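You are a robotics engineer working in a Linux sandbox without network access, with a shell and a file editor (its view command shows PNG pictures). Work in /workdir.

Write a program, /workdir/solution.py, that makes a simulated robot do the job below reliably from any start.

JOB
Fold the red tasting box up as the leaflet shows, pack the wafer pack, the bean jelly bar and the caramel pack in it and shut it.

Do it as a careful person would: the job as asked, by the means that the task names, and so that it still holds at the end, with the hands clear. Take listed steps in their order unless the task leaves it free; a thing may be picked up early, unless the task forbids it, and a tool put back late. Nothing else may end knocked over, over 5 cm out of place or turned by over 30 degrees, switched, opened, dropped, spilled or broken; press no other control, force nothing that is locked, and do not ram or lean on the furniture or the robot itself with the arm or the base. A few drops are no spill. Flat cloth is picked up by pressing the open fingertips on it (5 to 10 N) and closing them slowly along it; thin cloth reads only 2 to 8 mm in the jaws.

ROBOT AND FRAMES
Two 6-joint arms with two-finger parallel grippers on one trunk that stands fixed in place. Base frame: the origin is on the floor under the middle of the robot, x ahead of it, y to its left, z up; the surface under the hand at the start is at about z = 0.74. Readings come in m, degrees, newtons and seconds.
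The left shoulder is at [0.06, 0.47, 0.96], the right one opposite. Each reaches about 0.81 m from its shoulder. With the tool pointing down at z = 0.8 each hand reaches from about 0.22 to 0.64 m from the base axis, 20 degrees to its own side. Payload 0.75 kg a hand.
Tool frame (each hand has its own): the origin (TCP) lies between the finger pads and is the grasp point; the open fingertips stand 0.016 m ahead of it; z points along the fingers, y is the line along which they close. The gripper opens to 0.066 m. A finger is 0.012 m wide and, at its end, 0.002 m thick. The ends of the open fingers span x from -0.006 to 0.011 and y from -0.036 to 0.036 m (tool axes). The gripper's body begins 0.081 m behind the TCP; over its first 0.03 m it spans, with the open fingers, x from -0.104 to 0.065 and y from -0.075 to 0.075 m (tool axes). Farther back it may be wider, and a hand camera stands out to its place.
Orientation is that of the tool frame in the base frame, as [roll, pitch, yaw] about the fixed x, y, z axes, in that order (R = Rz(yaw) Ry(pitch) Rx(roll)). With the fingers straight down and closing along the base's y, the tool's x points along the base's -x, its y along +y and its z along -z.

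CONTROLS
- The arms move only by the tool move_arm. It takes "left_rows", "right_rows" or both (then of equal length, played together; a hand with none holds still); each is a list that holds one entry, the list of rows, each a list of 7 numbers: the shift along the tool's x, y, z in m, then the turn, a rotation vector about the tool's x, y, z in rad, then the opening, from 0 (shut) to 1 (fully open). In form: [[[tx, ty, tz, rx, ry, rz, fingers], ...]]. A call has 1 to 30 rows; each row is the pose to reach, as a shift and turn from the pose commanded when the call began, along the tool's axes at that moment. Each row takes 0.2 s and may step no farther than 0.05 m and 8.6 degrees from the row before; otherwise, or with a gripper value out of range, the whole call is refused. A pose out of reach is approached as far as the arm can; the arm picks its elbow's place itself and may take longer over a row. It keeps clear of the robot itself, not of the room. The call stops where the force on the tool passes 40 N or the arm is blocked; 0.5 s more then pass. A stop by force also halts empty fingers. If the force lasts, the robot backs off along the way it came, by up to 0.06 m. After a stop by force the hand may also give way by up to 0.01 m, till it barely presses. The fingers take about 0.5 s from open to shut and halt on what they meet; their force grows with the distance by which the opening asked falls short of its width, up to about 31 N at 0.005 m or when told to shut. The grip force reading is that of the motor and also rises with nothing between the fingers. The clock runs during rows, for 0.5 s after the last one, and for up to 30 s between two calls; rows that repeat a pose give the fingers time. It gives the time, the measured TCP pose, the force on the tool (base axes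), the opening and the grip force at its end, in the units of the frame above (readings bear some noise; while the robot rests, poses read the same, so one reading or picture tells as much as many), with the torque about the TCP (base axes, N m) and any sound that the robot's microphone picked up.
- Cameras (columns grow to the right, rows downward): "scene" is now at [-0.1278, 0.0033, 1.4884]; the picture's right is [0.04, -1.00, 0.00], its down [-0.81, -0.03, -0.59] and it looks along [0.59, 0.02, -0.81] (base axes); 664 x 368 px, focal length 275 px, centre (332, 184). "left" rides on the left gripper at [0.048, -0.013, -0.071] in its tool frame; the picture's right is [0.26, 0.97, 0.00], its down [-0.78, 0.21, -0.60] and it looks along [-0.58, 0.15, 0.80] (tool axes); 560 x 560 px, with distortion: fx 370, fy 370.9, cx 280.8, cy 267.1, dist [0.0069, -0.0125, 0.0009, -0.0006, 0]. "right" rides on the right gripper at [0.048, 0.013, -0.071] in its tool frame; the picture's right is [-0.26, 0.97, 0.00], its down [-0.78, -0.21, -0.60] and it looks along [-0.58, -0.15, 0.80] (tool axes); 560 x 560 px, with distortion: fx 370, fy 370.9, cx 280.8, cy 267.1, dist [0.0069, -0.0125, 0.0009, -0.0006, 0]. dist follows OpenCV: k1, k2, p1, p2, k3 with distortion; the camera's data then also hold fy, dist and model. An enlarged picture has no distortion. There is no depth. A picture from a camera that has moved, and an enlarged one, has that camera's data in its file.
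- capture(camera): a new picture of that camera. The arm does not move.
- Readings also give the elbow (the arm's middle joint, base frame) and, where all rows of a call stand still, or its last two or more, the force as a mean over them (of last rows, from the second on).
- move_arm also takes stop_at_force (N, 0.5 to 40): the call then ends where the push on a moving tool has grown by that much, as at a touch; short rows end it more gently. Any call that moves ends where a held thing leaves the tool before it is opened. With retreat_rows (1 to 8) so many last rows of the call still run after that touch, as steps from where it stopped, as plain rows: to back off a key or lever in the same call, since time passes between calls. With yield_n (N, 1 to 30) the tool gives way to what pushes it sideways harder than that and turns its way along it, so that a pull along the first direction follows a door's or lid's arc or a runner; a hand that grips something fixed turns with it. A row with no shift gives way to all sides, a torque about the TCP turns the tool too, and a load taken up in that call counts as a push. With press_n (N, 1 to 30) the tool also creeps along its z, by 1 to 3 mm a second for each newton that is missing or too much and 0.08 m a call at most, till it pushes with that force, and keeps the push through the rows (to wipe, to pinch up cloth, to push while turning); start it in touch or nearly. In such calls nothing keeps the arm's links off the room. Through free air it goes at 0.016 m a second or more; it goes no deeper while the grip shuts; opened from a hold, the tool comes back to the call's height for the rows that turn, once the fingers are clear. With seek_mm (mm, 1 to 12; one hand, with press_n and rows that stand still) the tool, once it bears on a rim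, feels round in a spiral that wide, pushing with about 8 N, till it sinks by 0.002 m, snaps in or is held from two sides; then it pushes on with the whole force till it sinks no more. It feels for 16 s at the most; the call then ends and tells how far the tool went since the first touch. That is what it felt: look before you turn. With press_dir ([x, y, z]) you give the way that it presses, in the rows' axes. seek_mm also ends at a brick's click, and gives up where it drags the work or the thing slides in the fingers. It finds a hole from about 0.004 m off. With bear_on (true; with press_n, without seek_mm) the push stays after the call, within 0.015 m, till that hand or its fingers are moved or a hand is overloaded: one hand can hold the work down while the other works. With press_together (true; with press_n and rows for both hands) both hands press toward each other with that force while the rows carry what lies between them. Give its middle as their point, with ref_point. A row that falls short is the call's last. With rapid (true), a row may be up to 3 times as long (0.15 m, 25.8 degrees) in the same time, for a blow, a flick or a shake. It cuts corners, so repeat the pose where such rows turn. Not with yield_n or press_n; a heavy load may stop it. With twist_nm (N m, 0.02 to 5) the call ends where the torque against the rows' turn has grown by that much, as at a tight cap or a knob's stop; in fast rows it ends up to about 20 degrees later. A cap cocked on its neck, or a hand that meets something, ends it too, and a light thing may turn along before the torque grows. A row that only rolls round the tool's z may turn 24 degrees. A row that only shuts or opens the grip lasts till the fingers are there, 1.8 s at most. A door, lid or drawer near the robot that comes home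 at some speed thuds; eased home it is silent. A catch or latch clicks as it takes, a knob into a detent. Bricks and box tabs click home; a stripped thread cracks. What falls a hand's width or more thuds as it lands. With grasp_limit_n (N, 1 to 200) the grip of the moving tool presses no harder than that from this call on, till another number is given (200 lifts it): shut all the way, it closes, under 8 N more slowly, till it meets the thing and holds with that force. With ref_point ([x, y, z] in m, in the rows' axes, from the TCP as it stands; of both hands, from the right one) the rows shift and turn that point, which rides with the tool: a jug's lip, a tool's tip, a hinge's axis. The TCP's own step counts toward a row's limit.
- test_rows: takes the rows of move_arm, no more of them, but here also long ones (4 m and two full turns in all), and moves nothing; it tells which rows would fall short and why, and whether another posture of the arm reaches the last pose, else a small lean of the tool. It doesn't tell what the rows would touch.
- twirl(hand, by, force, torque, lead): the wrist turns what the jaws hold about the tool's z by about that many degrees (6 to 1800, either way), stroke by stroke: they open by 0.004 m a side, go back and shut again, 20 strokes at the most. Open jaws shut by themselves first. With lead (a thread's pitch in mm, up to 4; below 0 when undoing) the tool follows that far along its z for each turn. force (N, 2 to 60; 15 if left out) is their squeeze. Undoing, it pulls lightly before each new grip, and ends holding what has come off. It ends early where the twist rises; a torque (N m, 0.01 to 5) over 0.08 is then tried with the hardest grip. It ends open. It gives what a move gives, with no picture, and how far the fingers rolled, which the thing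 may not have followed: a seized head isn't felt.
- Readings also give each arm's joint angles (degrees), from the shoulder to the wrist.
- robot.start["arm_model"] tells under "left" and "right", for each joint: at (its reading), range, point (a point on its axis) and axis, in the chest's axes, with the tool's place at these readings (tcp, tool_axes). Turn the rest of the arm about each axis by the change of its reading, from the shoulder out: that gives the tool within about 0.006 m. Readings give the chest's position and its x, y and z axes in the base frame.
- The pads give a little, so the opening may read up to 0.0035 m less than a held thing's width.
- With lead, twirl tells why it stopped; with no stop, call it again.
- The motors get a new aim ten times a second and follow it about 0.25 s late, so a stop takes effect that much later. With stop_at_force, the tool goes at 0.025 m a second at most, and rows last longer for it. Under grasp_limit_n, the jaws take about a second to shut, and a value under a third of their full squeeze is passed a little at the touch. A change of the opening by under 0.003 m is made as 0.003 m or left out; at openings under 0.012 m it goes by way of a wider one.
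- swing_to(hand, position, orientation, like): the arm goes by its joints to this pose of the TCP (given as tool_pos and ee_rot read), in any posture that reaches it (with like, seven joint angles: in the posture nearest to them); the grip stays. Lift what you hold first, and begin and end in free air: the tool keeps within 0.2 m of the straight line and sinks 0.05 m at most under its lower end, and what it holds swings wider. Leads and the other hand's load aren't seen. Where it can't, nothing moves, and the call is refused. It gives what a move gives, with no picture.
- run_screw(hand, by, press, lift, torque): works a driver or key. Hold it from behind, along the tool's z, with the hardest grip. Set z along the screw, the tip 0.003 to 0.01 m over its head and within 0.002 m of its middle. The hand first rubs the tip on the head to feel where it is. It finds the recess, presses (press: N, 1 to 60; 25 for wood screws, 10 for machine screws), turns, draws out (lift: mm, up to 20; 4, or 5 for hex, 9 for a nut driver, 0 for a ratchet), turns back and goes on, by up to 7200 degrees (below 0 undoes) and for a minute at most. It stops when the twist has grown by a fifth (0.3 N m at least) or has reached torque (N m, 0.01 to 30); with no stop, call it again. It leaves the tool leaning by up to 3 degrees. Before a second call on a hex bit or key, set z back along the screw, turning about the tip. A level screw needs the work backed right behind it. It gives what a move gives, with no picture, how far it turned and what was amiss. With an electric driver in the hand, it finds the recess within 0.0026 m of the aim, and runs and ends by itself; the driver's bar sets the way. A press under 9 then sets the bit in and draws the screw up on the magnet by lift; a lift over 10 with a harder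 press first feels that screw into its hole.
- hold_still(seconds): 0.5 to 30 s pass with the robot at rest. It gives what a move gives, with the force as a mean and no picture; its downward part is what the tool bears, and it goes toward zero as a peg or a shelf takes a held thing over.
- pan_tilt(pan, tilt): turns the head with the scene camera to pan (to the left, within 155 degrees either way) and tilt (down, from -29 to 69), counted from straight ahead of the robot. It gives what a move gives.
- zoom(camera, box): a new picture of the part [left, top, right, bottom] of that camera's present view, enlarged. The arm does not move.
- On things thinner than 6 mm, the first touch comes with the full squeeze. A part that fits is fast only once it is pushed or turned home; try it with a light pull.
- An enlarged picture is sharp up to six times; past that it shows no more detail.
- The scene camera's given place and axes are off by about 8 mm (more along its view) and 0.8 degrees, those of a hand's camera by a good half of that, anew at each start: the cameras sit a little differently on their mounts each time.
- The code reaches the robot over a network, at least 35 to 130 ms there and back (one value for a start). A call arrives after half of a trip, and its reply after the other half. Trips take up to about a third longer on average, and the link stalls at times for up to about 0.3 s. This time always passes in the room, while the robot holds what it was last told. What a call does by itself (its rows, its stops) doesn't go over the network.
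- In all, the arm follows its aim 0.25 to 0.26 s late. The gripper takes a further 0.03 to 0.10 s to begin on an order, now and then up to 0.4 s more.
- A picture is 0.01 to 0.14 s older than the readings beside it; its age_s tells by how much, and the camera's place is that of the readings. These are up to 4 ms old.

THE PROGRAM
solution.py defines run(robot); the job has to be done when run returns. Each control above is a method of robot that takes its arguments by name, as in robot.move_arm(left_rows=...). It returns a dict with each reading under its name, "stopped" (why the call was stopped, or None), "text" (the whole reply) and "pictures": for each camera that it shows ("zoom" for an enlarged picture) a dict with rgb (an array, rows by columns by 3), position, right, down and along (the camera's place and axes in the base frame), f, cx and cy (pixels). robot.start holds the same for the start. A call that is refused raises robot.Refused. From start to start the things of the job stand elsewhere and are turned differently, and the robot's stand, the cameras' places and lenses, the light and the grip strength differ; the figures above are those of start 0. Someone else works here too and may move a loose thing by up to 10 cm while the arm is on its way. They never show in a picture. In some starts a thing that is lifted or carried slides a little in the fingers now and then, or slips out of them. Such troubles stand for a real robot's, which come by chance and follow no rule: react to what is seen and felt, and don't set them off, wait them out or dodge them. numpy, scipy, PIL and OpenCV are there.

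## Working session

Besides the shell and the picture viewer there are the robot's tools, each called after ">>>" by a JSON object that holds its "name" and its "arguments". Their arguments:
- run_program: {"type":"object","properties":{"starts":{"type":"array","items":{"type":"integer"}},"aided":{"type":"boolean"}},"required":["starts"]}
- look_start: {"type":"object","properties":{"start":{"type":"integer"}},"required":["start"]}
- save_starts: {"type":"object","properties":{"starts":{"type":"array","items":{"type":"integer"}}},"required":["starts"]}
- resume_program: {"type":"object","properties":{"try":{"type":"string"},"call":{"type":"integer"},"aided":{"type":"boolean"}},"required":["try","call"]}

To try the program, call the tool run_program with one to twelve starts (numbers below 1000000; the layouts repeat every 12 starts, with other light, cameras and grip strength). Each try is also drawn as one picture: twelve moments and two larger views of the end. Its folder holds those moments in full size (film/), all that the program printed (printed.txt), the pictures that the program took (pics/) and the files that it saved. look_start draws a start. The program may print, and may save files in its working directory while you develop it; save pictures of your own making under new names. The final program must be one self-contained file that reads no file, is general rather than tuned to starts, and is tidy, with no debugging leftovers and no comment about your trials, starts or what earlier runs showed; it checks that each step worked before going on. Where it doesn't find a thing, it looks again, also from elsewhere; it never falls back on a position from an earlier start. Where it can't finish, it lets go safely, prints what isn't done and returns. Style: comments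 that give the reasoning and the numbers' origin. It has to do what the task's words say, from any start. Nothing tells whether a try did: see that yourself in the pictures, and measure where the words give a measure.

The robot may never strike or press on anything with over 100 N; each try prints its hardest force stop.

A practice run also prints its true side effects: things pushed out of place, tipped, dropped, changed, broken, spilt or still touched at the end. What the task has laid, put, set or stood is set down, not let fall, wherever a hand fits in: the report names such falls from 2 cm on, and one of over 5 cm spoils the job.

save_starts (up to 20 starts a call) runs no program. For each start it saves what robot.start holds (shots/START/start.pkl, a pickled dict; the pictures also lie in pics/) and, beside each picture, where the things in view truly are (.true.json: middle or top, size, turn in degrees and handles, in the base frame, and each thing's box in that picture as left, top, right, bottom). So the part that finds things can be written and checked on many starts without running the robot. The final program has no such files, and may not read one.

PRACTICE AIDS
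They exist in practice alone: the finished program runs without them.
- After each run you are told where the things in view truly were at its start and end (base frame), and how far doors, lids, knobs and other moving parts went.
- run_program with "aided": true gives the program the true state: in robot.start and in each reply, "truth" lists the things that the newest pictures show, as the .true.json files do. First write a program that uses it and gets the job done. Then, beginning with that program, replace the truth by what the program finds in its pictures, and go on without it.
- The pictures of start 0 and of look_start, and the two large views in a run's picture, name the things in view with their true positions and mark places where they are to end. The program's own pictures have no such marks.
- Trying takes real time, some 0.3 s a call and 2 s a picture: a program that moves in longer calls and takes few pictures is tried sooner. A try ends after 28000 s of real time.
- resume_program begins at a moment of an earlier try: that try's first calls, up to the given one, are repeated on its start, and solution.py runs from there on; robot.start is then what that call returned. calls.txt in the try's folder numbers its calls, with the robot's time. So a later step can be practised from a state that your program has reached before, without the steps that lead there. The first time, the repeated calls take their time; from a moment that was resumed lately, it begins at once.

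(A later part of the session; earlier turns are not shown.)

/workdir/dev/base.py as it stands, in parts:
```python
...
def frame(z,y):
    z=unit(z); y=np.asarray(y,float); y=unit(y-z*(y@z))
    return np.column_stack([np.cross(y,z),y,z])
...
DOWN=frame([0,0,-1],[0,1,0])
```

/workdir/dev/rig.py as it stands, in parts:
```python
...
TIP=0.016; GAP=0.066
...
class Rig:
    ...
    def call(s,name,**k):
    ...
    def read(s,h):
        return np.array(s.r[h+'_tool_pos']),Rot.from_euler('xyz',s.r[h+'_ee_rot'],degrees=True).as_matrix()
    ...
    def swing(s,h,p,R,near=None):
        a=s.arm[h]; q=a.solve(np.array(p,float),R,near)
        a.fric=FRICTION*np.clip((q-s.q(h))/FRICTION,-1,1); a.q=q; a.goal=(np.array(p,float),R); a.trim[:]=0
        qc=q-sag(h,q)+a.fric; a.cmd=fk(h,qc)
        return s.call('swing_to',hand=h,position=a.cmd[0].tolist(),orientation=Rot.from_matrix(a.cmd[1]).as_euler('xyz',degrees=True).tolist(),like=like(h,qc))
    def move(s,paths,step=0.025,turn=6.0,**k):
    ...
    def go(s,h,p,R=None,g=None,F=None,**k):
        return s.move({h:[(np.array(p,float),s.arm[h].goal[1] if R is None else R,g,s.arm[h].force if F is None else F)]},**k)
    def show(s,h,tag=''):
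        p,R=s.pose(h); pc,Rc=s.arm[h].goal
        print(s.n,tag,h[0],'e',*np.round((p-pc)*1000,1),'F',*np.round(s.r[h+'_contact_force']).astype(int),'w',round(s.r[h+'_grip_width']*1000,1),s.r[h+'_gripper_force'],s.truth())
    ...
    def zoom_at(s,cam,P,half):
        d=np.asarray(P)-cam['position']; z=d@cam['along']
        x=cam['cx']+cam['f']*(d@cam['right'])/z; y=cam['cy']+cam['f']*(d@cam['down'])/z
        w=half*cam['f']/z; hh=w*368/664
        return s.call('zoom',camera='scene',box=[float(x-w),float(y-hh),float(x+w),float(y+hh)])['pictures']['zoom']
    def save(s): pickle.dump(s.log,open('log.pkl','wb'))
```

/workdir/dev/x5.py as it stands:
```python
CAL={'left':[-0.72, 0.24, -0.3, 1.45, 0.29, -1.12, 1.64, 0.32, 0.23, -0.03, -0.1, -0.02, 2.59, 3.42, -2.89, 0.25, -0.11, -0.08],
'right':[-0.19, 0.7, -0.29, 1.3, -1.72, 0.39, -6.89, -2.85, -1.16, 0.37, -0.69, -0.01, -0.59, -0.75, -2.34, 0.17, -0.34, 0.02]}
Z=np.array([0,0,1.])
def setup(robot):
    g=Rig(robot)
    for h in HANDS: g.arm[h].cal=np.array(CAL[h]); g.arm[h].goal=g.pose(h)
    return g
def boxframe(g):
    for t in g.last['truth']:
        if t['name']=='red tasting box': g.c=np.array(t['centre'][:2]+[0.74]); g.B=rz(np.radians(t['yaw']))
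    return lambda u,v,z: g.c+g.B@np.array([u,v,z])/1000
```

```bash
cd /workdir; ls start0/pics pics runs/012_start0 runs/012_start0/pics runs/012_start0/film | head -80; cat start0/pics/000_scene.true.json 2>/dev/null | head -c 5000; cat shots/0/pics/*scene*.true.json | head -c 6000
```

```text
pics:
all_scene.png
leaf.png
m.png
m2.png
rect.png

runs/012_start0:
calls.txt
film
film.png
log.pkl
pics
printed.txt
solution.py

runs/012_start0/film:
00_0s.png
01_6s.png
02_6s.png
03_13s.png
04_18s.png
05_18s.png
06_25s.png
07_25s.png
08_30s.png
09_36s.png
10_36s.png
11_38s.png

runs/012_start0/pics:
000_left.json
000_left.png
000_right.json
000_right.png
000_scene.json
000_scene.png
003_zoom.json
003_zoom.png

start0/pics:
000_left.json
000_left.png
000_right.json
000_right.png
000_scene.json
000_scene.png
{"time_s": 0.0, "things": [{"name": "red tasting box", "centre": [0.473, -0.003, 0.741], "size": [0.183, 0.163, 0.003], "yaw": 2.0, "tilt": 0, "foot_top_z": [0.74, 0.743], "box": [316, 151, 366, 194]}, {"name": "wafer pack", "centre": [0.492, -0.274, 0.75], "size": [0.125, 0.046, 0.021], "yaw": -8.0, "tilt": 0, "foot_top_z": [0.74, 0.761], "box": [412, 152, 428, 185]}, {"name": "red tasting box inside", "top": [0.473, -0.001, 0.743], "size": [0.156, 0.126], "yaw": 2.0}, {"name": "bean jelly bar", "centre": [0.348, -0.263, 0.75], "size": [0.11, 0.034, 0.02], "yaw": 17.0, "tilt": 0, "foot_top_z": [0.74, 0.76], "box": [410, 186, 437, 220]}, {"name": "caramel pack", "centre": [0.549, 0.433, 0.749], "size": [0.085, 0.044, 0.019], "yaw": -29.0, "tilt": 0, "foot_top_z": [0.74, 0.759], "box": [208, 139, 235, 162]}, {"name": "red tasting box left lid wing", "centre": [0.36, 0.204, 0.741], "handles": [[0.346, 0.215, 0.741]], "moves": "turns", "axis": [-0.03, 1.0, 0.0], "pivot": [0.379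, 0.201, 0.741], "now": 0.0, "shut_open": [90.0, 0.0], "box": [257, 192, 299, 203]}, {"name": "red tasting box left back ear", "centre": [0.353, 0.099, 0.741], "handles": [[0.363, 0.12, 0.741]], "moves": "turns", "axis": [1.0, 0.03, 0.0], "pivot": [0.353, 0.071, 0.741], "now": 0.0, "shut_open": [90.0, 0.0], "box": [299, 194, 317, 206]}, {"name": "red tasting box lid", "centre": [0.466, 0.204, 0.741], "moves": "turns", "axis": [1.0, 0.03, 0.0], "pivot": [0.469, 0.127, 0.741], "now": 0.0, "shut_open": [90.0, 0.0], "box": [254, 152, 305, 192]}, {"name": "red tasting box back wall", "centre": [0.469, 0.103, 0.741], "moves": "turns", "axis": [1.0, 0.03, 0.0], "pivot": [0.47, 0.078, 0.741], "now": -0.0, "shut_open": [90.0, 0.0], "box": [301, 151, 318, 193]}, {"name": "red tasting box lid flap", "centre": [0.463, 0.3, 0.741], "handles": [[0.463, 0.313, 0.741]], "moves": "turns", "axis": [1.0, 0.03, 0.0], "pivot": [0.464, 0.28, 0.741], "now": 0.0, "shut_open": [90.0, 0.0], "box": [243, 153, 263, 191]}, {"name": "red tasting box left side", "centre": [0.356, -0.007, 0.741], "moves": "turns", "axis": [-0.03, 1.0, 0.0], "pivot": [0.381, -0.006, 0.741], "now": 0.0, "shut_open": [90.0, 0.0], "box": [316, 193, 366, 207]}, {"name": "red tasting box right lid wing", "centre": [0.572, 0.21, 0.741], "handles": [[0.586, 0.222, 0.741]], "moves": "turns", "axis": [0.03, -1.0, 0.0], "pivot": [0.553, 0.207, 0.741], "now": 0.0, "shut_open": [90.0, 0.0], "box": [265, 144, 303, 152]}, {"name": "red tasting box right back ear", "centre": [0.585, 0.106, 0.741], "handles": [[0.58, 0.127, 0.741]], "moves": "turns", "axis": [1.0, 0.03, 0.0], "pivot": [0.587, 0.079, 0.741], "now": 0.0, "shut_open": [90.0, 0.0], "box": [304, 142, 320, 151]}, {"name": "red tasting box left front ear", "centre": [0.36, -0.114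, 0.741], "handles": [[0.371, -0.137, 0.741]], "moves": "turns", "axis": [-1.0, -0.03, 0.0], "pivot": [0.358, -0.085, 0.741], "now": -0.0, "shut_open": [90.0, 0.0], "box": [365, 194, 385, 206]}, {"name": "red tasting box right side", "centre": [0.589, 0.0, 0.741], "moves": "turns", "axis": [0.03, -1.0, 0.0], "pivot": [0.564, 0.0, 0.741], "now": 0.0, "shut_open": [90.0, 0.0], "box": [319, 142, 362, 152]}, {"name": "red tasting box inner wall", "centre": [0.478, -0.165, 0.741], "handles": [[0.478, -0.181, 0.741]], "moves": "turns", "axis": [-1.0, -0.03, 0.0], "pivot": [0.477, -0.141, 0.741], "now": 0.0, "shut_open": [90.0, 0.0], "box": [379, 152, 398, 193]}]}
```

View /workdir/start0/pics/000_scene.png

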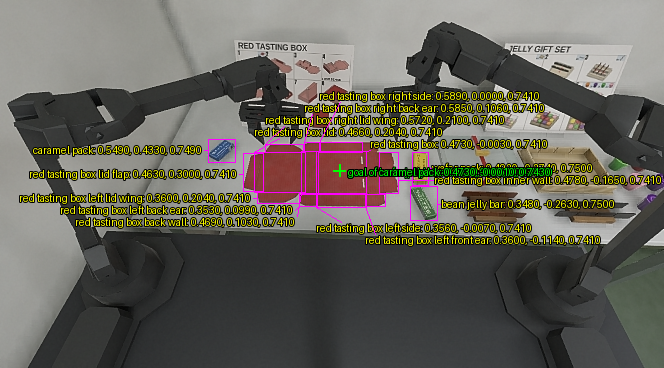

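View /workdir/pics/leaf.png

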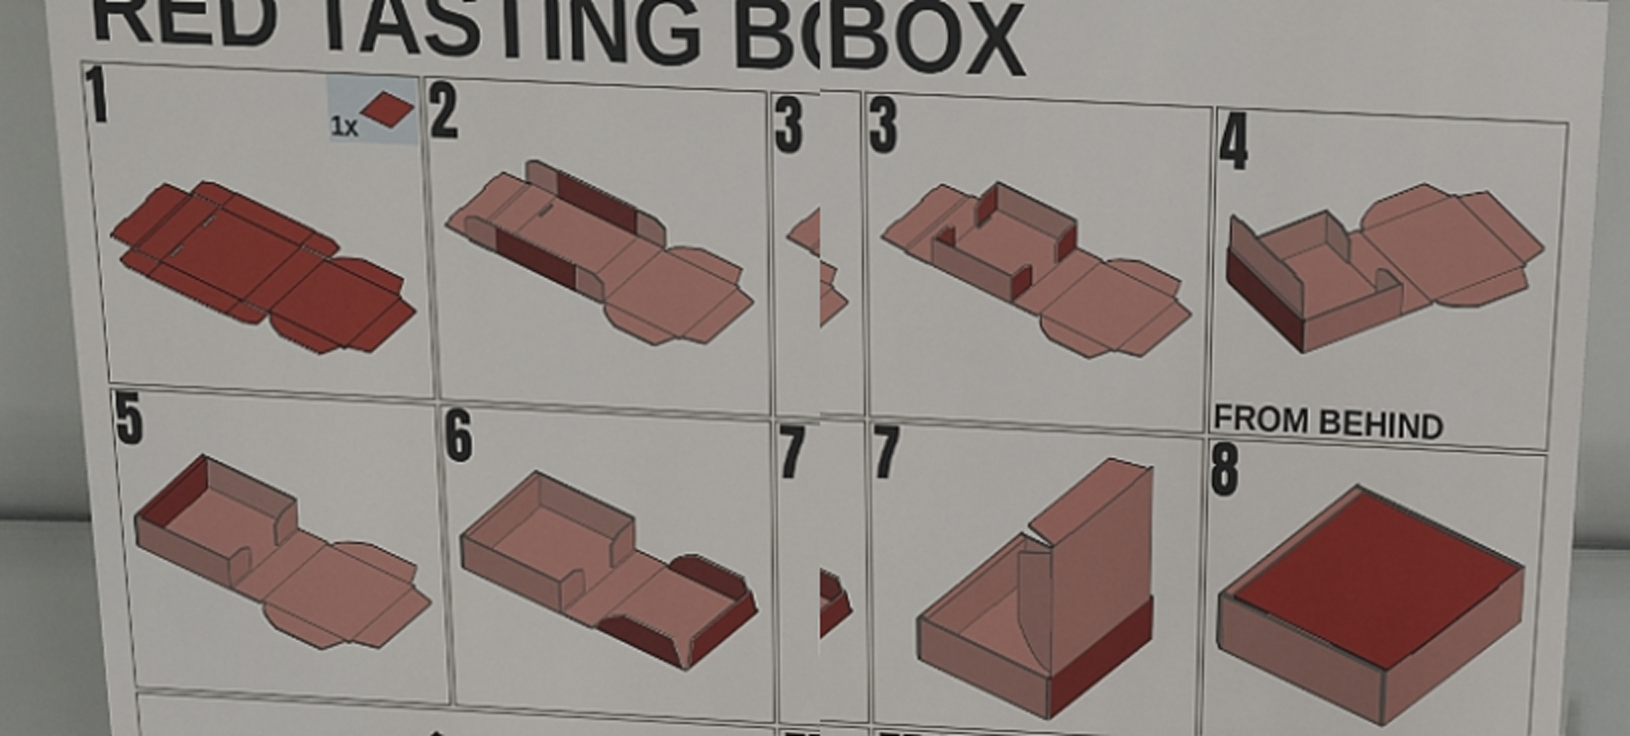

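View /workdir/runs/012_start0/film.png

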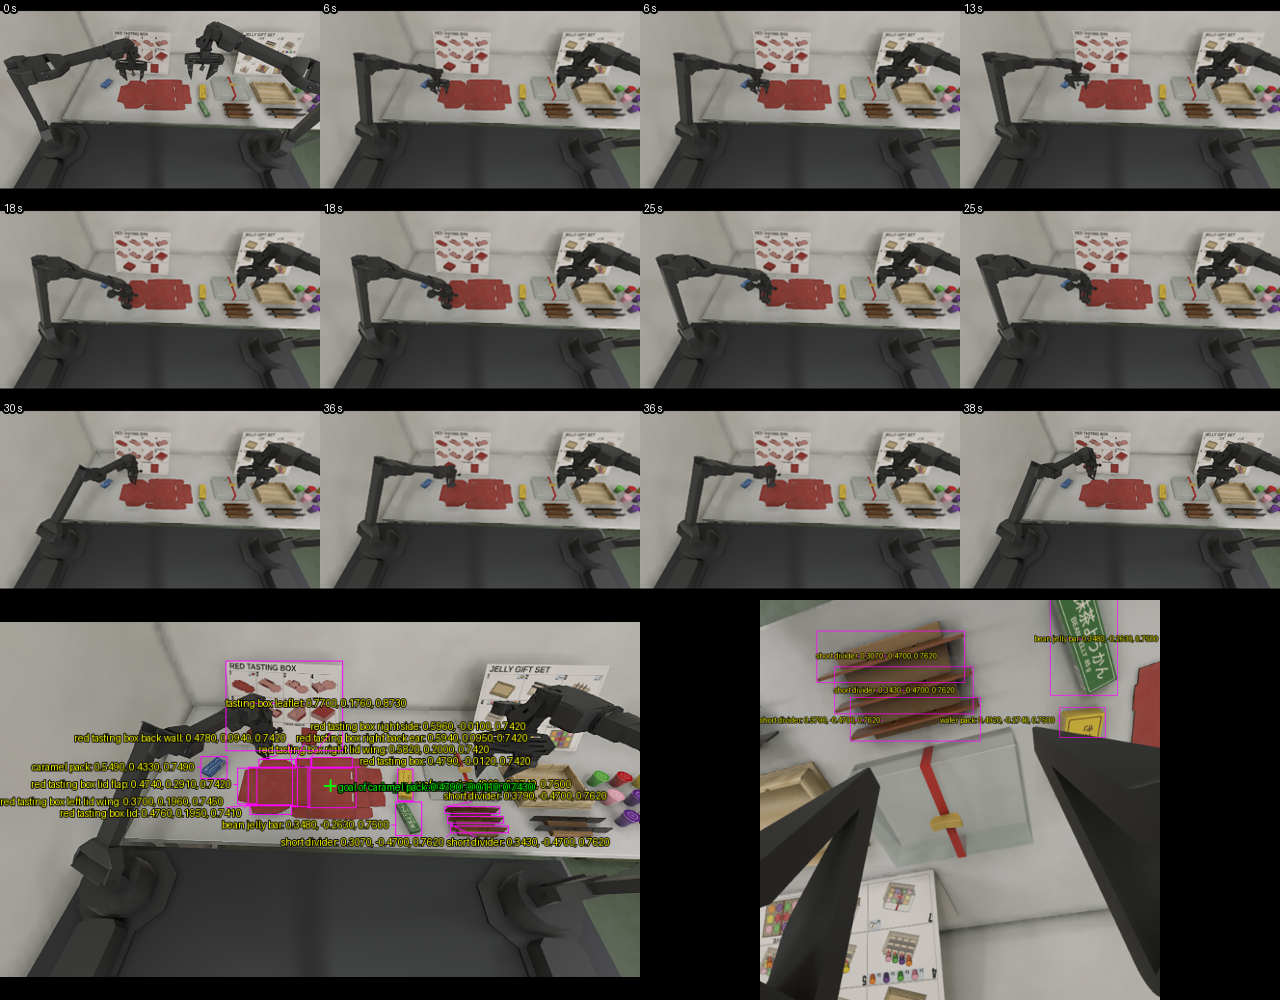

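```bash
cd /workdir; for r in 008 009 010 011 012; do echo == $r; tail -n 32 runs/${r}_*/solution.py | sed -n '/def run/,$p' | cut -c1-220; cat runs/${r}_*/printed.txt | cut -c1-150; done
```

```text
== 008
def run(robot):
    g=setup(robot); cam=robot.start['pictures']['scene']; W=boxframe(g); U,V=g.B[:,0],g.B[:,1]
    g.swing('left',[0.33,0.45,1.0],DOWN)
    zl=unit(-Z+0.9*V+0.5*U); Rl=frame(zl,-U)
    g.swing('right',W(-30,140,60)-TIP*zl,Rl); g.go('right',W(-30,140,40)-TIP*zl,g=0); g.go('right',W(-30,140,-3)-TIP*zl,step=0.015); g.show('right','hold')
    g.zoom_at(cam,W(0,250,0),0.25)
    h='left'
    for e in (45,):
        W=boxframe(g); U,V=g.B[:,0],g.B[:,1]
        def S(v,z):
            zt=-V*np.cos(np.radians(e))-Z*np.sin(np.radians(e)); y=frame(zt,Z)[:,1]
            return W(0,v,z)+y*0.035-TIP*zt,frame(zt,y)
        g.swing(h,*S(335,40)); g.go(h,*S(334,0.5),step=0.01); g.show(h,'down')
        for v,z in ((328,.5),(324,.5),(321,.5),(318,.5),(315,.5),(315,3),(315,8),(312,16),(300,25),(285,30),(270,30)):
            g.go(h,*S(v,z),step=0.003); g.show(h,f'{v} {z}')
            if (v,z)in((315,.5),(315,8)): g.call('capture',camera=h); g.zoom_at(cam,W(0,300,0),0.15)
        g.zoom_at(cam,W(0,250,0),0.2)
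        g.go(h,*S(340,60)); g.show(h,'away')
    g.save()
4 hold r e -1.3 5.9 12.7 Fz 8.8 w 0.0 25.7 B399,15,1,-6,t0
7 down l e -0.6 0.0 0.5 Fz 5.5 w 65.9 0.1 B399,15,1,-6,t0
8 328 0.5 l e 1.2 5.9 0.5 Fz 4.4 w 65.7 0.0 B399,15,1,-6,t0
9 324 0.5 l e 2.0 8.9 0.4 Fz 3.6 w 65.7 0.1 B399,15,1,-6,t0
10 321 0.5 l e 0.2 2.4 0.6 Fz 0.5 w 66.0 0.1 B398,14,1,-6,t0
11 318 0.5 l e 1.3 4.4 0.6 Fz 1.1 w 66.0 0.1 B398,13,1,-7,t0
12 315 0.5 l e 1.6 4.6 0.4 Fz 1.0 w 66.0 0.1 B396,10,1,-7,t0
15 315 3 l e -0.9 4.4 -1.7 Fz -7.0 w 66.0 0.0 B396,10,1,-7,t0
16 315 8 l e -1.9 0.5 -0.4 Fz -7.1 w 66.0 0.1 B395,9,1,-7,t0
19 312 16 l e -1.6 1.2 -0.1 Fz -6.8 w 66.0 0.0 B395,9,1,-7,t0
20 300 25 l e -2.2 0.9 -1.2 Fz -6.3 w 66.0 0.1 B395,9,1,-7,t0
21 285 30 l e -2.7 1.3 -1.3 Fz -5.8 w 66.0 0.1 B395,9,1,-7,t0
22 270 30 l e -1.8 1.3 -0.1 Fz -2.2 w 66.0 0.0 B395,9,1,-7,t0
24 away l e -1.4 0.0 -0.7 Fz -5.8 w 66.0 0.1 B395,9,1,-7,t0
== 009
def run(robot):
    g=setup(robot); cam=robot.start['pictures']['scene']; W=boxframe(g); U,V=g.B[:,0],g.B[:,1]
    g.swing('right',[0.33,-0.4,1.0],DOWN)
    h='left'; R=frame(-Z,V)
    g.swing(h,W(0,220,80),R); g.zoom_at(cam,g.c,0.31)
    g.go(h,W(0,220,3+16-10),R,step=0.01); g.show(h,'both down')
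    for w in (60,54,48): g.go(h,W(0,220,3+16-10),R,w/66,grasp_limit_n=200); g.show(h,f'w{w}')
    g.go(h,W(0,220,60),R); g.go(h,W(0,220,60),R,1)
    for sq,press,d in ((5,-14,14),(9,-14,14)):
        W=boxframe(g); n=g.B[:,1]
        def P(phi,w,dz):
            a=np.radians(phi); y=n*np.cos(a)+Z*np.sin(a); z=n*np.sin(a)-Z*np.cos(a)
            return W(0,283.6-d,3+dz)+y*w/2000-TIP*z,frame(z,y)
        g.go(h,*P(-2.5,62,15),62/66)
        g.go(h,*P(-2.5,62,press),step=0.005); g.show(h,'down')
        g.move({h:[(*P(-2.5,55,press),0)]*3},grasp_limit_n=sq); g.show(h,'shut')
        for phi in (0,4,8,12,15,18,21,24,28,32,36,40):
            w=g.r[h+'_grip_width']*1000
            g.go(h,*P(phi,w,press),turn=2); g.show(h,f'{phi}')
            if phi in(8,15): g.call('capture',camera=h)
            if w<32: break
        g.move({h:[(*P(phi,w,30),None),(*P(0,w,30),1)]}); g.show(h,'up')
    g.save()
4 both down l e 0.4 -0.1 9.9 Fz 24.7 w 66.0 0.0 B400,14,1,-6,t0
5 w60 l e 1.1 0.7 10.1 Fz 24.3 w 61.6 5.5 B401,13,1,-6,t0
6 w54 l e 2.4 1.3 10.1 Fz 22.7 w 54.5 2.6 B401,12,1,-6,t0
7 w48 l e 3.2 2.4 10.1 Fz 23.0 w 49.2 2.4 B401,11,1,-6,t0
STOPPED 11 stopped in row 6 (left hand): the force on the tool passed its limit at 40 N (the readings are from after the stop); the commanded pose is 
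11 down l e -3.2 0.6 14.1 Fz 3.1 w 63.0 0.4 B402,11,1,-6,t0
12 shut l e -2.2 -0.9 15.9 Fz 2.5 w 47.1 0.1 B401,7,0,-6,t0
13 0 l e -2.0 -1.7 16.8 Fz 2.4 w 26.1 0.1 B401,3,1,-6,t0
14 4 l e -1.7 -1.4 17.4 Fz 2.8 w 11.1 0.1 B401,3,1,-6,t0
15 up l e -0.2 0.4 17.9 Fz -3.9 w 66.0 0.1 B401,3,1,-6,t0
17 down l e -0.4 0.1 18.1 Fz 4.6 w 63.0 0.1 B401,3,1,-6,t0
18 shut l e -1.2 -0.9 17.2 Fz 2.4 w 36.9 0.1 B401,3,1,-6,t0
19 0 l e -0.9 -0.1 17.2 Fz 3.1 w 21.8 0.0 B401,3,1,-6,t0
20 4 l e -1.1 -0.1 17.2 Fz 3.1 w 3.1 0.1 B401,3,1,-6,t0
21 up l e -0.9 -1.1 17.4 Fz -4.9 w 66.0 0.0 B401,3,1,-6,t0
== 010
def run(robot):
    g=setup(robot); cam=robot.start['pictures']['scene']; W=boxframe(g); U,V=g.B[:,0],g.B[:,1]
    g.swing('right',[0.33,-0.4,1.0],DOWN)
    h='left'; R=frame(-Z,V)
    g.swing(h,W(0,220,80),R); g.zoom_at(cam,g.c,0.31)
    for sq,press,d in ((5,14,14),(9,20,14)):
        W=boxframe(g); n=g.B[:,1]
        def P(phi,w,dz=0):
            a=np.radians(phi); y=n*np.cos(a)+Z*np.sin(a); z=n*np.sin(a)-Z*np.cos(a)
            return W(0,283.6-d,3+dz)+y*w/2000-TIP*z,frame(z,y)
        g.go(h,*P(-2.5,62,15),62/66)
        g.move({h:[(*P(-2.5,62),None,[0,0,0]),(*P(-2.5,62),None,-Z*press/2),(*P(-2.5,62),None,-Z*press)]},step=0.005); g.show(h,'down')
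        g.move({h:[(*P(-2.5,55),0)]*3},grasp_limit_n=sq); g.show(h,'shut')
        for phi in (0,4,8,12,15,18,21,24,28,32,36,40):
            w=g.r[h+'_grip_width']*1000
            g.go(h,*P(phi,w),turn=2); g.show(h,f'{phi}')
            if phi in(8,15): g.call('capture',camera=h)
            if w<32: break
        g.move({h:[(*P(phi,w,0),None,[0,0,0]),(*P(phi,w,30),None),(*P(0,w,30),1)]}); g.show(h,'up')
    g.save()
5 down l e -0.7 -0.4 -0.0 F 0 -2 19 w 61.9 0.3 B399,15,1,-6,t0
6 shut l e -0.9 0.1 0.2 F -6 3 19 w 54.5 12.7 B399,16,1,-6,t0
7 0 l e -0.6 0.3 -0.1 F -7 4 19 w 54.6 7.3 B399,16,1,-6,t0 lid flap=3
8 4 l e -0.8 0.3 0.2 F -6 4 19 w 54.5 5.9 B399,16,1,-6,t0 lid flap=8
9 8 l e -0.8 0.2 -0.2 F -7 5 19 w 54.1 5.7 B399,16,1,-6,t0 lid flap=12
11 12 l e -1.6 -5.7 -1.5 F -4 2 13 w 38.0 0.1 B400,17,1,-6,t0
12 15 l e -1.7 -3.3 -2.2 F -4 2 14 w 19.6 0.1 B400,20,0,-6,t0
14 18 l e -1.6 0.0 -2.8 F -7 6 19 w 0.0 3.9 B400,25,1,-6,t0
15 up l e -0.6 0.2 -0.1 F 8 -4 -4 w 65.6 0.1 B401,24,1,-6,t0
17 down l e -1.7 -0.2 0.1 F 1 -3 26 w 62.5 0.1 B401,24,1,-6,t0
18 shut l e -1.5 0.3 0.1 F -6 1 24 w 55.1 9.3 B401,25,1,-6,t0
19 0 l e -1.4 0.2 0.1 F -7 4 25 w 55.0 9.0 B401,25,1,-6,t0 lid flap=3
20 4 l e -1.4 0.4 -0.1 F -9 6 25 w 54.8 8.7 B401,25,1,-6,t0 lid flap=8
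21 8 l e -1.5 0.3 -0.4 F -8 7 24 w 54.5 7.3 B401,25,1,-6,t0 lid flap=12
23 12 l e -2.7 -7.3 -2.0 F -5 2 21 w 36.9 0.1 B401,25,1,-6,t0
24 15 l e -3.0 -8.7 -2.6 F -4 2 21 w 16.1 0.0 B401,25,1,-6,t0
26 18 l e -2.2 -3.4 -2.2 F -5 6 22 w 0.0 5.5 B401,29,1,-6,t0
27 up l e -0.3 0.0 -0.7 F 8 -5 -5 w 65.9 0.0 B401,29,1,-6,t0
== 011
def run(robot):
    g=setup(robot); cam=robot.start['pictures']['scene']; W=boxframe(g); U,V=g.B[:,0],g.B[:,1]
    g.swing('right',[0.33,-0.4,1.0],DOWN)
    h='left'; R=frame(-Z,V)
    g.swing(h,W(0,220,80),R); g.zoom_at(cam,g.c,0.31)
    for sq,press,d,top,turn in ((7,16,14,22,8.2),(7,16,14,36,20),):
        W=boxframe(g); n=g.B[:,1]
        def P(phi,w,dz=0):
            a=np.radians(phi); y=n*np.cos(a)+Z*np.sin(a); z=n*np.sin(a)-Z*np.cos(a)
            return W(0,283.6-d,3+dz)+y*w/2000-TIP*z,frame(z,y)
        g.go(h,*P(-2.5,62,15),62/66)
        g.move({h:[(*P(-2.5,62),None,[0,0,0]),(*P(-2.5,62),None,-Z*press/2),(*P(-2.5,62),None,-Z*press)]},step=0.005); g.show(h,'down')
        g.move({h:[(*P(-2.5,55),0)]*3},grasp_limit_n=sq); g.show(h,'shut')
        phi=top; w=53
        g.go(h,*P(phi,w),turn=turn,rapid=True); g.show(h,f'{phi}')
        g.move({h:[(*P(phi,w),0)]}); g.show(h,'hold'); g.call('capture',camera=h)
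        g.move({h:[(*P(phi,w),1)]*2}); g.show(h,'open')
        g.move({h:[(*P(phi,w,0),None,[0,0,0]),(*P(phi,w,50),None),(*P(0,w,50),1)]}); g.show(h,'up')
    g.save()
5 down l e -0.4 -0.5 -0.1 F 3 -3 20 w 62.1 0.8 B399,15,1,-6,t0
6 shut l e -0.4 -0.5 -0.0 F -8 3 21 w 54.8 7.1 B399,15,1,-6,t0
7 22 l e -1.8 -7.1 -3.3 F -2 0 15 w 33.4 0.1 B399,16,1,-6,t0
8 hold l e -3.5 -12.0 -6.9 F 2 -2 9 w 12.0 0.1 B399,21,0,-6,t0
10 open l e 2.1 -3.7 2.0 F -2 4 13 w 64.7 0.2 B404,6,1,-6,t0
11 up l e -0.4 0.1 0.3 F 8 -5 -5 w 66.0 0.0 B404,6,1,-6,t0
13 down l e 1.1 -0.7 0.2 F 3 -3 18 w 63.0 0.0 B404,6,1,-6,t0
14 shut l e 1.1 0.3 0.0 F -5 2 18 w 55.4 5.8 B404,8,1,-5,t0
15 36 l e -0.9 -8.2 -7.2 F 1 2 15 w 25.4 0.1 B404,9,1,-5,t0
16 hold l e -4.0 -11.1 -12.1 F 4 -2 9 w 5.0 0.1 B403,13,1,-5,t0
STOPPED 18 stopped in row 1 (left hand): the force on the tool passed its limit at 40 N (the readings are from after the stop); the commanded pose is 
18 open l e 0.0 0.0 0.0 F 0 1 0 w 60.6 0.0 B408,-2,1,-5,t0
19 up l e 3.7 -2.2 7.4 F 9 -4 -4 w 65.6 0.0 B408,-2,1,-5,t0
== 012
def run(robot):
    g=setup(robot); cam=robot.start['pictures']['scene']; W=boxframe(g); U,V=g.B[:,0],g.B[:,1]
    g.swing('right',[0.33,-0.4,1.0],DOWN)
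    h='left'
    g.swing(h,W(0,220,80),DOWN); g.zoom_at(cam,g.c,0.31)
    for c,nn,L,sq,press,d,top,turn in (((0,283.6),(0,1),40.4,7,18,14,30,8.2),((-87.1,230),(-1,0),41,14,22,14,25,6),((87.1,235),(1,0),41,7,18,14,30,2),):
        W=boxframe(g); n=g.B@[*nn,0]
        def P(phi,w,dz=0):
            a=np.radians(phi); y=n*np.cos(a)+Z*np.sin(a); z=n*np.sin(a)-Z*np.cos(a)
            return W(*c,3+dz)-n*d/1000+y*w/2000-TIP*z,frame(z,y if nn[0]<=0 else -y)
        g.go(h,*P(-2.5,62,30),62/66)
        g.move({h:[(*P(-2.5,62),None,[0,0,0]),(*P(-2.5,62),None,-Z*press/2),(*P(-2.5,62),None,-Z*press)]},step=0.008); g.show(h,'down')
        g.move({h:[(*P(-2.5,55),0)]*3},grasp_limit_n=sq); g.show(h,'shut'); t=g.r['t']
        phi=top; w=g.r[h+'_grip_width']*1000
        g.go(h,*P(phi,w),turn=turn); g.show(h,f'{phi} dt {g.r["t"]-t:.1f}')
        g.move({h:[(*P(phi,w),1,[0,0,0])]*2}); g.show(h,'open')
        g.move({h:[(*P(phi,w,50),None),(*P(0,w,50),1)]}); g.show(h,'up')
    g.save()
5 down l e -1.5 0.2 -1.0 F 3 -3 20 w 63.4 0.9 B473,-3,1,2,t0
6 shut l e -1.5 -0.2 -0.7 F -5 2 20 w 55.0 7.9 B473,-3,1,2,t0
7 30 dt 1.9 l e -2.7 -9.6 -7.8 F 0 -2 13 w 27.1 0.0 B472,-1,0,2,t0
8 open l e 2.7 -0.3 4.2 F 2 -2 -3 w 66.0 0.0 B477,-9,1,2,t0
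9 up l e 0.1 0.8 -0.1 F 11 -5 -5 w 66.0 0.0 B477,-9,1,2,t0
11 down l e -1.6 3.0 -0.6 F 1 0 24 w 63.1 0.5 B477,-9,1,2,t0
12 shut l e -1.1 3.1 -0.5 F -5 3 22 w 51.5 11.4 B476,-9,1,2,t0
13 25 dt 2.1 l e 0.5 2.3 -1.6 F -17 6 30 w 49.1 13.2 B473,-11,1,0,t0 N lid wing=32
14 open l e 0.9 -1.7 4.5 F -4 2 -2 w 66.0 0.1 B480,-13,1,0,t0 N lid wing=11
15 up l e 0.3 0.8 0.1 F 8 -6 -4 w 66.0 0.1 B480,-13,1,0,t0 N lid wing=11
17 down l e -2.1 0.2 -1.6 F -5 0 21 w 62.7 0.1 B480,-13,1,0,t0 N lid wing=11
18 shut l e -2.3 -0.0 -1.3 F 13 -7 12 w 54.8 7.3 B480,-13,1,0,t0 N lid wing=11
19 30 dt 4.2 l e -15.1 2.2 -11.2 F -1 0 9 w 11.2 0.1 B484,-11,1,0,t0 N lid wing=11
20 open l e 1.6 1.6 5.3 F -3 2 0 w 65.8 0.0 B479,-12,1,1,t0 N lid wing=11
21 up l e -0.5 0.3 1.6 F -16 6 2 w 65.8 0.0 B479,-12,1,1,t0 N lid wing=11
```

```bash
cd /workdir; cat > dev/e6.py <<'E'
def run(robot):
    g=setup(robot); cam=robot.start['pictures']['scene']; W=boxframe(g)
    g.swing('right',[0.33,-0.4,1.0],DOWN)
    h='left'
    g.swing(h,W(0,220,80),DOWN); g.zoom_at(cam,g.c,0.31)
    for c,nn,L,sq,press,d,tops in (((0,283.6),(0,1),40.4,15,20,16,(10,20,30,42)),((-87.1,230),(-1,0),41,12,18,16,(20,42)),):
        W=boxframe(g); n=g.B@[*nn,0]
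        def P(phi,w,dz=0,d=d):
            a=np.radians(phi); y=n*np.cos(a)+Z*np.sin(a); z=n*np.sin(a)-Z*np.cos(a)
            return W(*c,3+dz)-n*d/1000+y*w/2000-TIP*z,frame(z,y if nn[0]<=0 else -y)
        g.go(h,*P(-2.8,63,30),63/66)
        g.move({h:[(*P(-2.8,63),None,[0,0,0]),(*P(-2.8,63),None,-Z*press/2),(*P(-2.8,63),None,-Z*press)]},step=0.008); g.show(h,'down')
        g.move({h:[(*P(-2.8,L+d),0)]*3},grasp_limit_n=sq); g.show(h,'shut')
        for phi in tops:
            w=g.r[h+'_grip_width']*1000
            if w<30: break
            g.go(h,*P(phi,w),turn=4); g.show(h,f'{phi}')
        g.move({h:[(*P(phi,w),None,[0,0,0]),(*P(phi,w,3),1),(*P(phi,w,6),1)]}); g.show(h,'open')
        g.move({h:[(*P(0,60,60,d=3),1)]}); g.show(h,'up')
        if w<30: continue
        W=boxframe(g)
        g.move({h:[(*P(0,56,0,d=3),56/66,[0,0,0]),(*P(0,56,0,d=3),None,-Z*6)]},step=0.015,grasp_limit_n=200); g.show(h,'down')
        for w in (40,30,20,10,3):
            g.go(h,*P(0,w,0,d=3),w/66 if w>3 else 0,step=0.003); g.show(h,f'w{w}')
        def Q(th,r):
            a=np.radians(th); e=n*np.cos(a)+Z*np.sin(a); y=n*np.sin(a)-Z*np.cos(a)
            return W(*c,1.5)+e*r/1000+TIP*e,frame(-e,y if nn[0]<=0 else -y)
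        for th in (90,112,125):
            W=boxframe(g)
            g.move({h:[(*Q(90,12),0.25,[0,0,0]),(*Q(90,12),0),(*Q(90,12),0),(*Q(th,12),0)]}); g.show(h,f'th{th}')
            g.move({h:[(*Q(max(90,th-20),12),0),(*Q(max(90,th-20),12),0.7),(*Q(max(90,th-20),12),0.7)]}); g.show(h,'rest')
        g.go(h,*Q(90,70)); g.show(h,'up')
    g.save()
E
./mk x5.py e6.py
```

```text
(no output)
```

>>> {"name": "run_program", "arguments": {"starts": [5], "aided": true}}

```text
start 5: the program ran to its end; ended at 51 s after 30 calls; force stops 0; side effects: none; picture: runs/013_start5/film.png
truly, at the start (base frame, m): red tasting box middle [0.399, 0.015, 0.741], turned -6.0 degrees; wafer pack middle [0.604, -0.246, 0.75], turned 32.0 degrees; red tasting box inside top [0.399, 0.017, 0.743], turned -6.0 degrees; bean jelly bar middle [0.367, -0.227, 0.75], turned -24.0 degrees; caramel pack middle [0.348, 0.454, 0.749], turned -6.0 degrees; red tasting box inner wall middle [0.383, -0.146, 0.741], turned to 0.0 degrees (shut 90.0, open 0.0); red tasting box wall top middle [0.385, -0.118, 0.741], turned to -0.0 degrees (shut 90.0, open 0.0); red tasting box front wall middle [0.388, -0.091, 0.741], turned to -0.0 degrees (shut 90.0, open 0.0); red tasting box left front ear middle [0.273, -0.08, 0.741], turned to -0.0 degrees (shut 90.0, open 0.0); red tasting box right front ear middle [0.504, -0.104, 0.741], turned to -0.0 degrees (shut 90.0, open 0.0); red tasting box left back ear middle [0.295, 0.132, 0.741], turned to 0.0 degrees (shut 90.0, open 0.0); red tasting box back wall middle [0.41, 0.121, 0.741], turned to -0.0 degrees (shut 90.0, open 0.0); red tasting box left lid wing middle [0.316, 0.235, 0.741], turned to 0.0 degrees (shut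 90.0, open 0.0); red tasting box lid middle [0.421, 0.221, 0.741], turned to 0.0 degrees (shut 90.0, open 0.0); red tasting box left side middle [0.284, 0.027, 0.741], turned to 0.0 degrees (shut 90.0, open 0.0); red tasting box right side middle [0.515, 0.003, 0.741], turned to 0.0 degrees (shut 90.0, open 0.0)
truly, at the end (base frame, m): red tasting box middle [0.497, -0.01, 0.742], turned -7.0 degrees; wafer pack middle [0.604, -0.246, 0.75], turned 32.0 degrees; red tasting box inside top [0.498, -0.008, 0.743], turned -7.0 degrees; bean jelly bar middle [0.367, -0.227, 0.75], turned -24.0 degrees; caramel pack middle [0.348, 0.454, 0.749], turned -6.0 degrees; red tasting box left lid wing middle [0.42, 0.211, 0.752], turned to 35.0 degrees (shut 90.0, open 0.0); red tasting box lid middle [0.521, 0.196, 0.741], turned to 0.0 degrees (shut 90.0, open 0.0); red tasting box left back ear middle [0.394, 0.109, 0.742], turned to 0.1 degrees (shut 90.0, open 0.0); red tasting box lid flap middle [0.532, 0.292, 0.742], turned to 2.2 degrees (shut 90.0, open 0.0); red tasting box back wall middle [0.51, 0.096, 0.742], turned to -0.0 degrees (shut 90.0, open 0.0); red tasting box right lid wing middle [0.627, 0.187, 0.742], turned to 0.3 degrees (shut 90.0, open 0.0); short divider middle [0.343, -0.47, 0.762], turned -90.0 degrees; short divider middle [0.307, -0.47, 0.762], turned -90.0 degrees; red tasting box left side middle [0.382, 0.004, 0.742], turned to 0.1 degrees (shut 90.0, open 0.0); short divider middle [0.379, -0.47, 0.762], turned -90.0 degrees; short divider stand middle [0.343, -0.47, 0.748], turned -90.0 degrees
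truly, parts that move: red tasting box inner wall turns from 90 (shut) to 0 (open) degrees: 0 at the start, 0 to 0 on the way, 0 at the end; red tasting box wall top turns from 90 (shut) to 0 (open) degrees: -0 at the start, -0 to -0 on the way, -0 at the end; red tasting box front wall turns from 90 (shut) to 0 (open) degrees: -0 at the start, -0 to -0 on the way, -0 at the end; red tasting box left front ear turns from 90 (shut) to 0 (open) degrees: -0 at the start, -0 to -0 on the way, -0 at the end; red tasting box right front ear turns from 90 (shut) to 0 (open) degrees: -0 at the start, -0 to -0 on the way, -0 at the end; red tasting box left back ear turns from 90 (shut) to 0 (open) degrees: 0 at the start, 0 to 0.1 on the way, 0.1 at the end; red tasting box back wall turns from 90 (shut) to 0 (open) degrees: -0 at the start, -0.2 to -0 on the way, -0 at the end; red tasting box left lid wing turns from 90 (shut) to 0 (open) degrees: 0 at the start, 0 to 72.4 on the way, 35 at the end
5 down l e -1.0 0.4 0.1 F 4 -4 24 w 62.5 0.0 B399,15,1,-6,t0
6 shut l e -0.9 1.8 -0.1 F -7 4 24 w 55.5 12.9 B399,17,1,-6,t0
7 10 l e -1.1 2.3 -0.1 F -10 9 26 w 54.5 13.2 B400,17,1,-6,t0 lid flap=16
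8 20 l e -3.3 -10.6 -6.3 F 0 1 16 w 15.1 0.0 B400,21,1,-6,t0 lid flap=2
9 open l e 1.2 0.6 8.2 F -4 6 2 w 65.8 0.0 B400,22,1,-6,t0 lid flap=2
10 up l e -0.2 0.3 -0.6 F 10 -4 -4 w 66.0 0.0 B400,21,1,-6,t0 lid flap=2
12 down l e -1.0 2.4 0.0 F 0 1 24 w 62.8 0.0 B400,21,1,-6,t0 lid flap=2
13 shut l e -0.7 2.0 -0.0 F -6 5 28 w 55.1 9.7 B399,21,1,-6,t0 lid flap=2
14 20 l e -0.6 1.8 -0.2 F -13 5 26 w 52.9 9.8 B398,21,1,-6,t0 N lid wing=30 lid flap=2
15 42 l e 0.0 1.6 -1.0 F -16 5 32 w 48.3 9.1 B397,20,1,-6,t0 N lid wing=58 lid flap=2
16 open l e -0.6 0.3 0.4 F 7 -4 -6 w 66.0 0.1 B403,17,1,-7,t0 N lid wing=25 lid flap=2
17 up l e 0.2 -0.1 -0.2 F 7 -4 -4 w 66.0 0.0 B403,17,1,-7,t0 N lid wing=25 lid flap=2
18 down l e -0.4 0.2 -0.1 F -1 -1 10 w 54.9 0.1 B403,17,1,-7,t0 N lid wing=25 lid flap=2
19 w40 l e -3.3 0.2 0.2 F -9 4 12 w 39.7 0.0 B402,17,1,-7,t0 N lid wing=25 lid flap=2
20 w30 l e -3.0 -0.9 0.6 F -8 5 15 w 33.9 13.3 B406,15,1,-7,t0 N lid wing=26 lid flap=2
21 w20 l e -3.6 -2.5 4.0 F -12 6 23 w 26.6 22.0 B411,13,1,-7,t0 N lid wing=32 lid flap=2
22 w10 l e -1.5 -5.0 7.5 F -12 6 25 w 20.7 32.8 B417,9,1,-7,t0 N lid wing=38 lid flap=2
23 w3 l e -1.8 -5.7 7.6 F -13 6 26 w 20.5 33.0 B420,8,1,-7,t0 N lid wing=38 lid flap=2
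24 th90 l e 7.2 -4.0 10.6 F -3 3 12 w 5.8 21.4 B437,3,1,-7,t0 N lid wing=70 lid flap=2
25 rest l e 5.9 -3.0 6.7 F -1 1 3 w 45.8 0.1 B440,3,1,-8,t0 N lid wing=34 lid flap=2
26 th112 l e 3.1 -5.9 15.4 F -9 4 22 w 10.6 32.8 B469,-1,1,-7,t0 N lid wing=59 lid flap=2
27 rest l e 0.4 -0.3 2.4 F 6 -2 -2 w 46.6 0.0 B469,-1,1,-7,t0 N lid wing=34 lid flap=2
28 th125 l e 8.3 -5.9 21.0 F -4 1 20 w 9.8 33.5 B497,-10,1,-7,t0 N lid wing=72 lid flap=2
29 rest l e -1.1 2.1 0.0 F 10 -6 -6 w 45.8 0.1 B497,-10,1,-7,t0 N lid wing=35 lid flap=2
30 up l e -0.3 -0.2 0.7 F 9 -4 -4 w 45.8 0.0 B497,-10,1,-7,t0 N lid wing=35 lid flap=2
```

```bash
cd /workdir
cat > dev/e7.py <<'E'
def run(robot):
    g=setup(robot); h='left'; g.arm[h].cmd=g.read(h)
    g.call('capture',camera='scene'); W=boxframe(g)
    c,nn,L,d,press=(-87.1,230),(-1,0),41,22,18
    n=g.B@[*nn,0]
    def P(phi,w,dz=0,d=d):
        a=np.radians(phi); y=n*np.cos(a)+Z*np.sin(a); z=n*np.sin(a)-Z*np.cos(a)
        return W(*c,3+dz)-n*d/1000+y*w/2000-TIP*z,frame(z,y if nn[0]<=0 else -y)
    def st(th,s=17,phi=None):
        a=np.radians(th); E=np.array([d+L*np.cos(a)+1.5*np.sin(a),L*np.sin(a)-1.5-1.5*np.cos(a)])
        if phi is None: phi=min(45,np.degrees(np.arctan2(E[1],E[0])-np.arcsin(s/np.hypot(*E))))
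        w=E@[np.cos(np.radians(phi)),np.sin(np.radians(phi))]
        return (*P(phi,w),(w-1)/66),phi,w
    g.move({h:[(*P(0,66,0),1,[0,0,0]),(*P(0,66,0),None,-Z*press)]},step=0.015,grasp_limit_n=200); g.show(h,'down')
    for ths in ((27,35,45),(55,65,75),(85,95),(105,115),(125,135)):
        g.move({h:[st(t,14)[0] for t in ths]}); g.show(h,f'th{ths[-1]} {st(ths[-1],14)[1]:.0f} {st(ths[-1],14)[2]:.0f}')
    for w in (10,4):
        g.go(h,*P(45,w),w/66); g.show(h,f'w{w}')
    g.call('capture',camera=h)
    g.move({h:[(*P(45,4,3),None,[0,0,0]),(*P(20,60,10),1),(*P(0,66,60),1)]}); g.show(h,'up')
    g.call('hold_still',seconds=10);g.call('capture',camera=h); g.show(h,'later')
    g.save()
E
./mk x5.py e7.py
```

```text
(no output)
```

>>> {"name": "resume_program", "arguments": {"try": "013_start5", "call": 17, "aided": true}}

```text
start 5: the program ran to its end; ended at 55 s after 13 calls; force stops 1, the hardest at 40 N; side effects: none; picture: runs/014_start5/film.png
truly, at the start (base frame, m): red tasting box middle [0.399, 0.015, 0.741], turned -6.0 degrees; wafer pack middle [0.604, -0.246, 0.75], turned 32.0 degrees; red tasting box inside top [0.399, 0.017, 0.743], turned -6.0 degrees; bean jelly bar middle [0.367, -0.227, 0.75], turned -24.0 degrees; caramel pack middle [0.348, 0.454, 0.749], turned -6.0 degrees; red tasting box inner wall middle [0.383, -0.146, 0.741], turned to 0.0 degrees (shut 90.0, open 0.0); red tasting box wall top middle [0.385, -0.118, 0.741], turned to -0.0 degrees (shut 90.0, open 0.0); red tasting box front wall middle [0.388, -0.091, 0.741], turned to -0.0 degrees (shut 90.0, open 0.0); red tasting box left front ear middle [0.273, -0.08, 0.741], turned to -0.0 degrees (shut 90.0, open 0.0); red tasting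 box right front ear middle [0.504, -0.104, 0.741], turned to -0.0 degrees (shut 90.0, open 0.0); red tasting box left back ear middle [0.295, 0.132, 0.741], turned to 0.0 degrees (shut 90.0, open 0.0); red tasting box back wall middle [0.41, 0.121, 0.741], turned to -0.0 degrees (shut 90.0, open 0.0); red tasting box left lid wing middle [0.316, 0.235, 0.741], turned to 0.0 degrees (shut 90.0, open 0.0); red tasting box lid middle [0.421, 0.221, 0.741], turned to 0.0 degrees (shut 90.0, open 0.0); red tasting box left side middle [0.284, 0.027, 0.741], turned to 0.0 degrees (shut 90.0, open 0.0); red tasting box right side middle [0.515, 0.003, 0.741], turned to 0.0 degrees (shut 90.0, open 0.0)
truly, at the end (base frame, m): red tasting box middle [0.427, 0.005, 0.742], turned -10.0 degrees; wafer pack middle [0.604, -0.246, 0.75], turned 32.0 degrees; red tasting box inside top [0.427, 0.007, 0.743], turned -10.0 degrees; bean jelly bar middle [0.367, -0.227, 0.75], turned -24.0 degrees; caramel pack middle [0.348, 0.454, 0.749], turned -6.0 degrees; red tasting box left lid wing middle [0.361, 0.231, 0.748], turned to 21.7 degrees (shut 90.0, open 0.0); red tasting box left back ear middle [0.331, 0.13, 0.742], turned to 0.0 degrees (shut 90.0, open 0.0); red tasting box lid middle [0.464, 0.209, 0.741], turned to 0.1 degrees (shut 90.0, open 0.0); red tasting box lid flap middle [0.481, 0.304, 0.742], turned to 2.2 degrees (shut 90.0, open 0.0); red tasting box back wall middle [0.446, 0.11, 0.742], turned to -0.1 degrees (shut 90.0, open 0.0); red tasting box left side middle [0.312, 0.026, 0.742], turned to 0.1 degrees (shut 90.0, open 0.0); short divider middle [0.343, -0.47, 0.762], turned -90.0 degrees; short divider middle [0.307, -0.47, 0.762], turned -90.0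 degrees; short divider middle [0.379, -0.47, 0.762], turned -90.0 degrees; red tasting box right lid wing middle [0.568, 0.193, 0.742], turned to 0.3 degrees (shut 90.0, open 0.0); short divider stand middle [0.343, -0.47, 0.748], turned -90.0 degrees
truly, parts that move: red tasting box inner wall turns from 90 (shut) to 0 (open) degrees: 0 at the start, 0 to 0 on the way, 0 at the end; red tasting box wall top turns from 90 (shut) to 0 (open) degrees: -0 at the start, -0 to -0 on the way, -0 at the end; red tasting box front wall turns from 90 (shut) to 0 (open) degrees: -0 at the start, -0 to -0 on the way, -0 at the end; red tasting box left front ear turns from 90 (shut) to 0 (open) degrees: -0 at the start, -0 to -0 on the way, -0 at the end; red tasting box right front ear turns from 90 (shut) to 0 (open) degrees: -0 at the start, -0 to -0 on the way, -0 at the end; red tasting box left back ear turns from 90 (shut) to 0 (open) degrees: 0 at the start, 0 to 0 on the way, 0 at the end; red tasting box back wall turns from 90 (shut) to 0 (open) degrees: -0 at the start, -0.2 to -0 on the way, -0.1 at the end; red tasting box left lid wing turns from 90 (shut) to 0 (open) degrees: 0 at the start, 0 to 57.5 on the way, 21.7 at the end
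2 down l e -4.7 2.5 -0.0 F 0 -2 8 w 66.0 0.0 B403,17,1,-7,t0 N lid wing=25 lid flap=2
3 th45 13 57 l e -1.5 0.8 -0.1 F -9 4 7 w 54.8 0.1 B406,15,1,-7,t0 N lid wing=25 lid flap=2
4 th75 32 49 l e 3.4 -0.0 -0.1 F -13 4 16 w 48.4 2.7 B411,13,1,-8,t0 N lid wing=41 lid flap=2
5 th95 45 42 l e 3.2 -0.4 1.0 F -15 6 21 w 41.7 3.8 B416,11,1,-9,t0 N lid wing=50 lid flap=2
6 th115 45 30 l e 3.2 -0.6 5.8 F -17 7 29 w 33.1 13.0 B421,8,1,-10,t0 N lid wing=48 lid flap=2
7 th135 45 16 l e 5.0 -2.5 10.5 F -19 7 35 w 32.7 32.0 B427,6,1,-10,t0 N lid wing=47 lid flap=2
STOPPED 8 stopped in row 1 (left hand): the force on the tool passed its limit at 40 N (the readings are from after the stop); the commanded pose is now the measured one
8 w10 l e 0.0 0.0 0.0 F 3 0 -1 w 32.3 0.1 B427,6,1,-10,t0 N lid wing=26 lid flap=2
9 w4 l e 3.7 -2.3 9.6 F -11 5 4 w 4.7 0.0 B427,6,1,-10,t0 N lid wing=26 lid flap=2
11 up l e 2.5 -0.2 7.2 F 7 -4 -4 w 65.5 0.0 B427,5,1,-10,t0 N lid wing=22 lid flap=2
13 later l e 1.3 0.4 8.1 F 5 -2 -3 w 65.5 0.1 B427,5,1,-10,t0 N lid wing=22 lid flap=2
```

```bash
cd /workdir
sed -i "s/g=setup(robot); h='left'; g.arm\[h\].cmd=g.read(h)/g=setup(robot); h='left'; g.swing(h,*g.pose(h))/; s/41,22,18/41,22,20/" dev/e7.py; ./mk x5.py e7.py
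```

```text
(no output)
```

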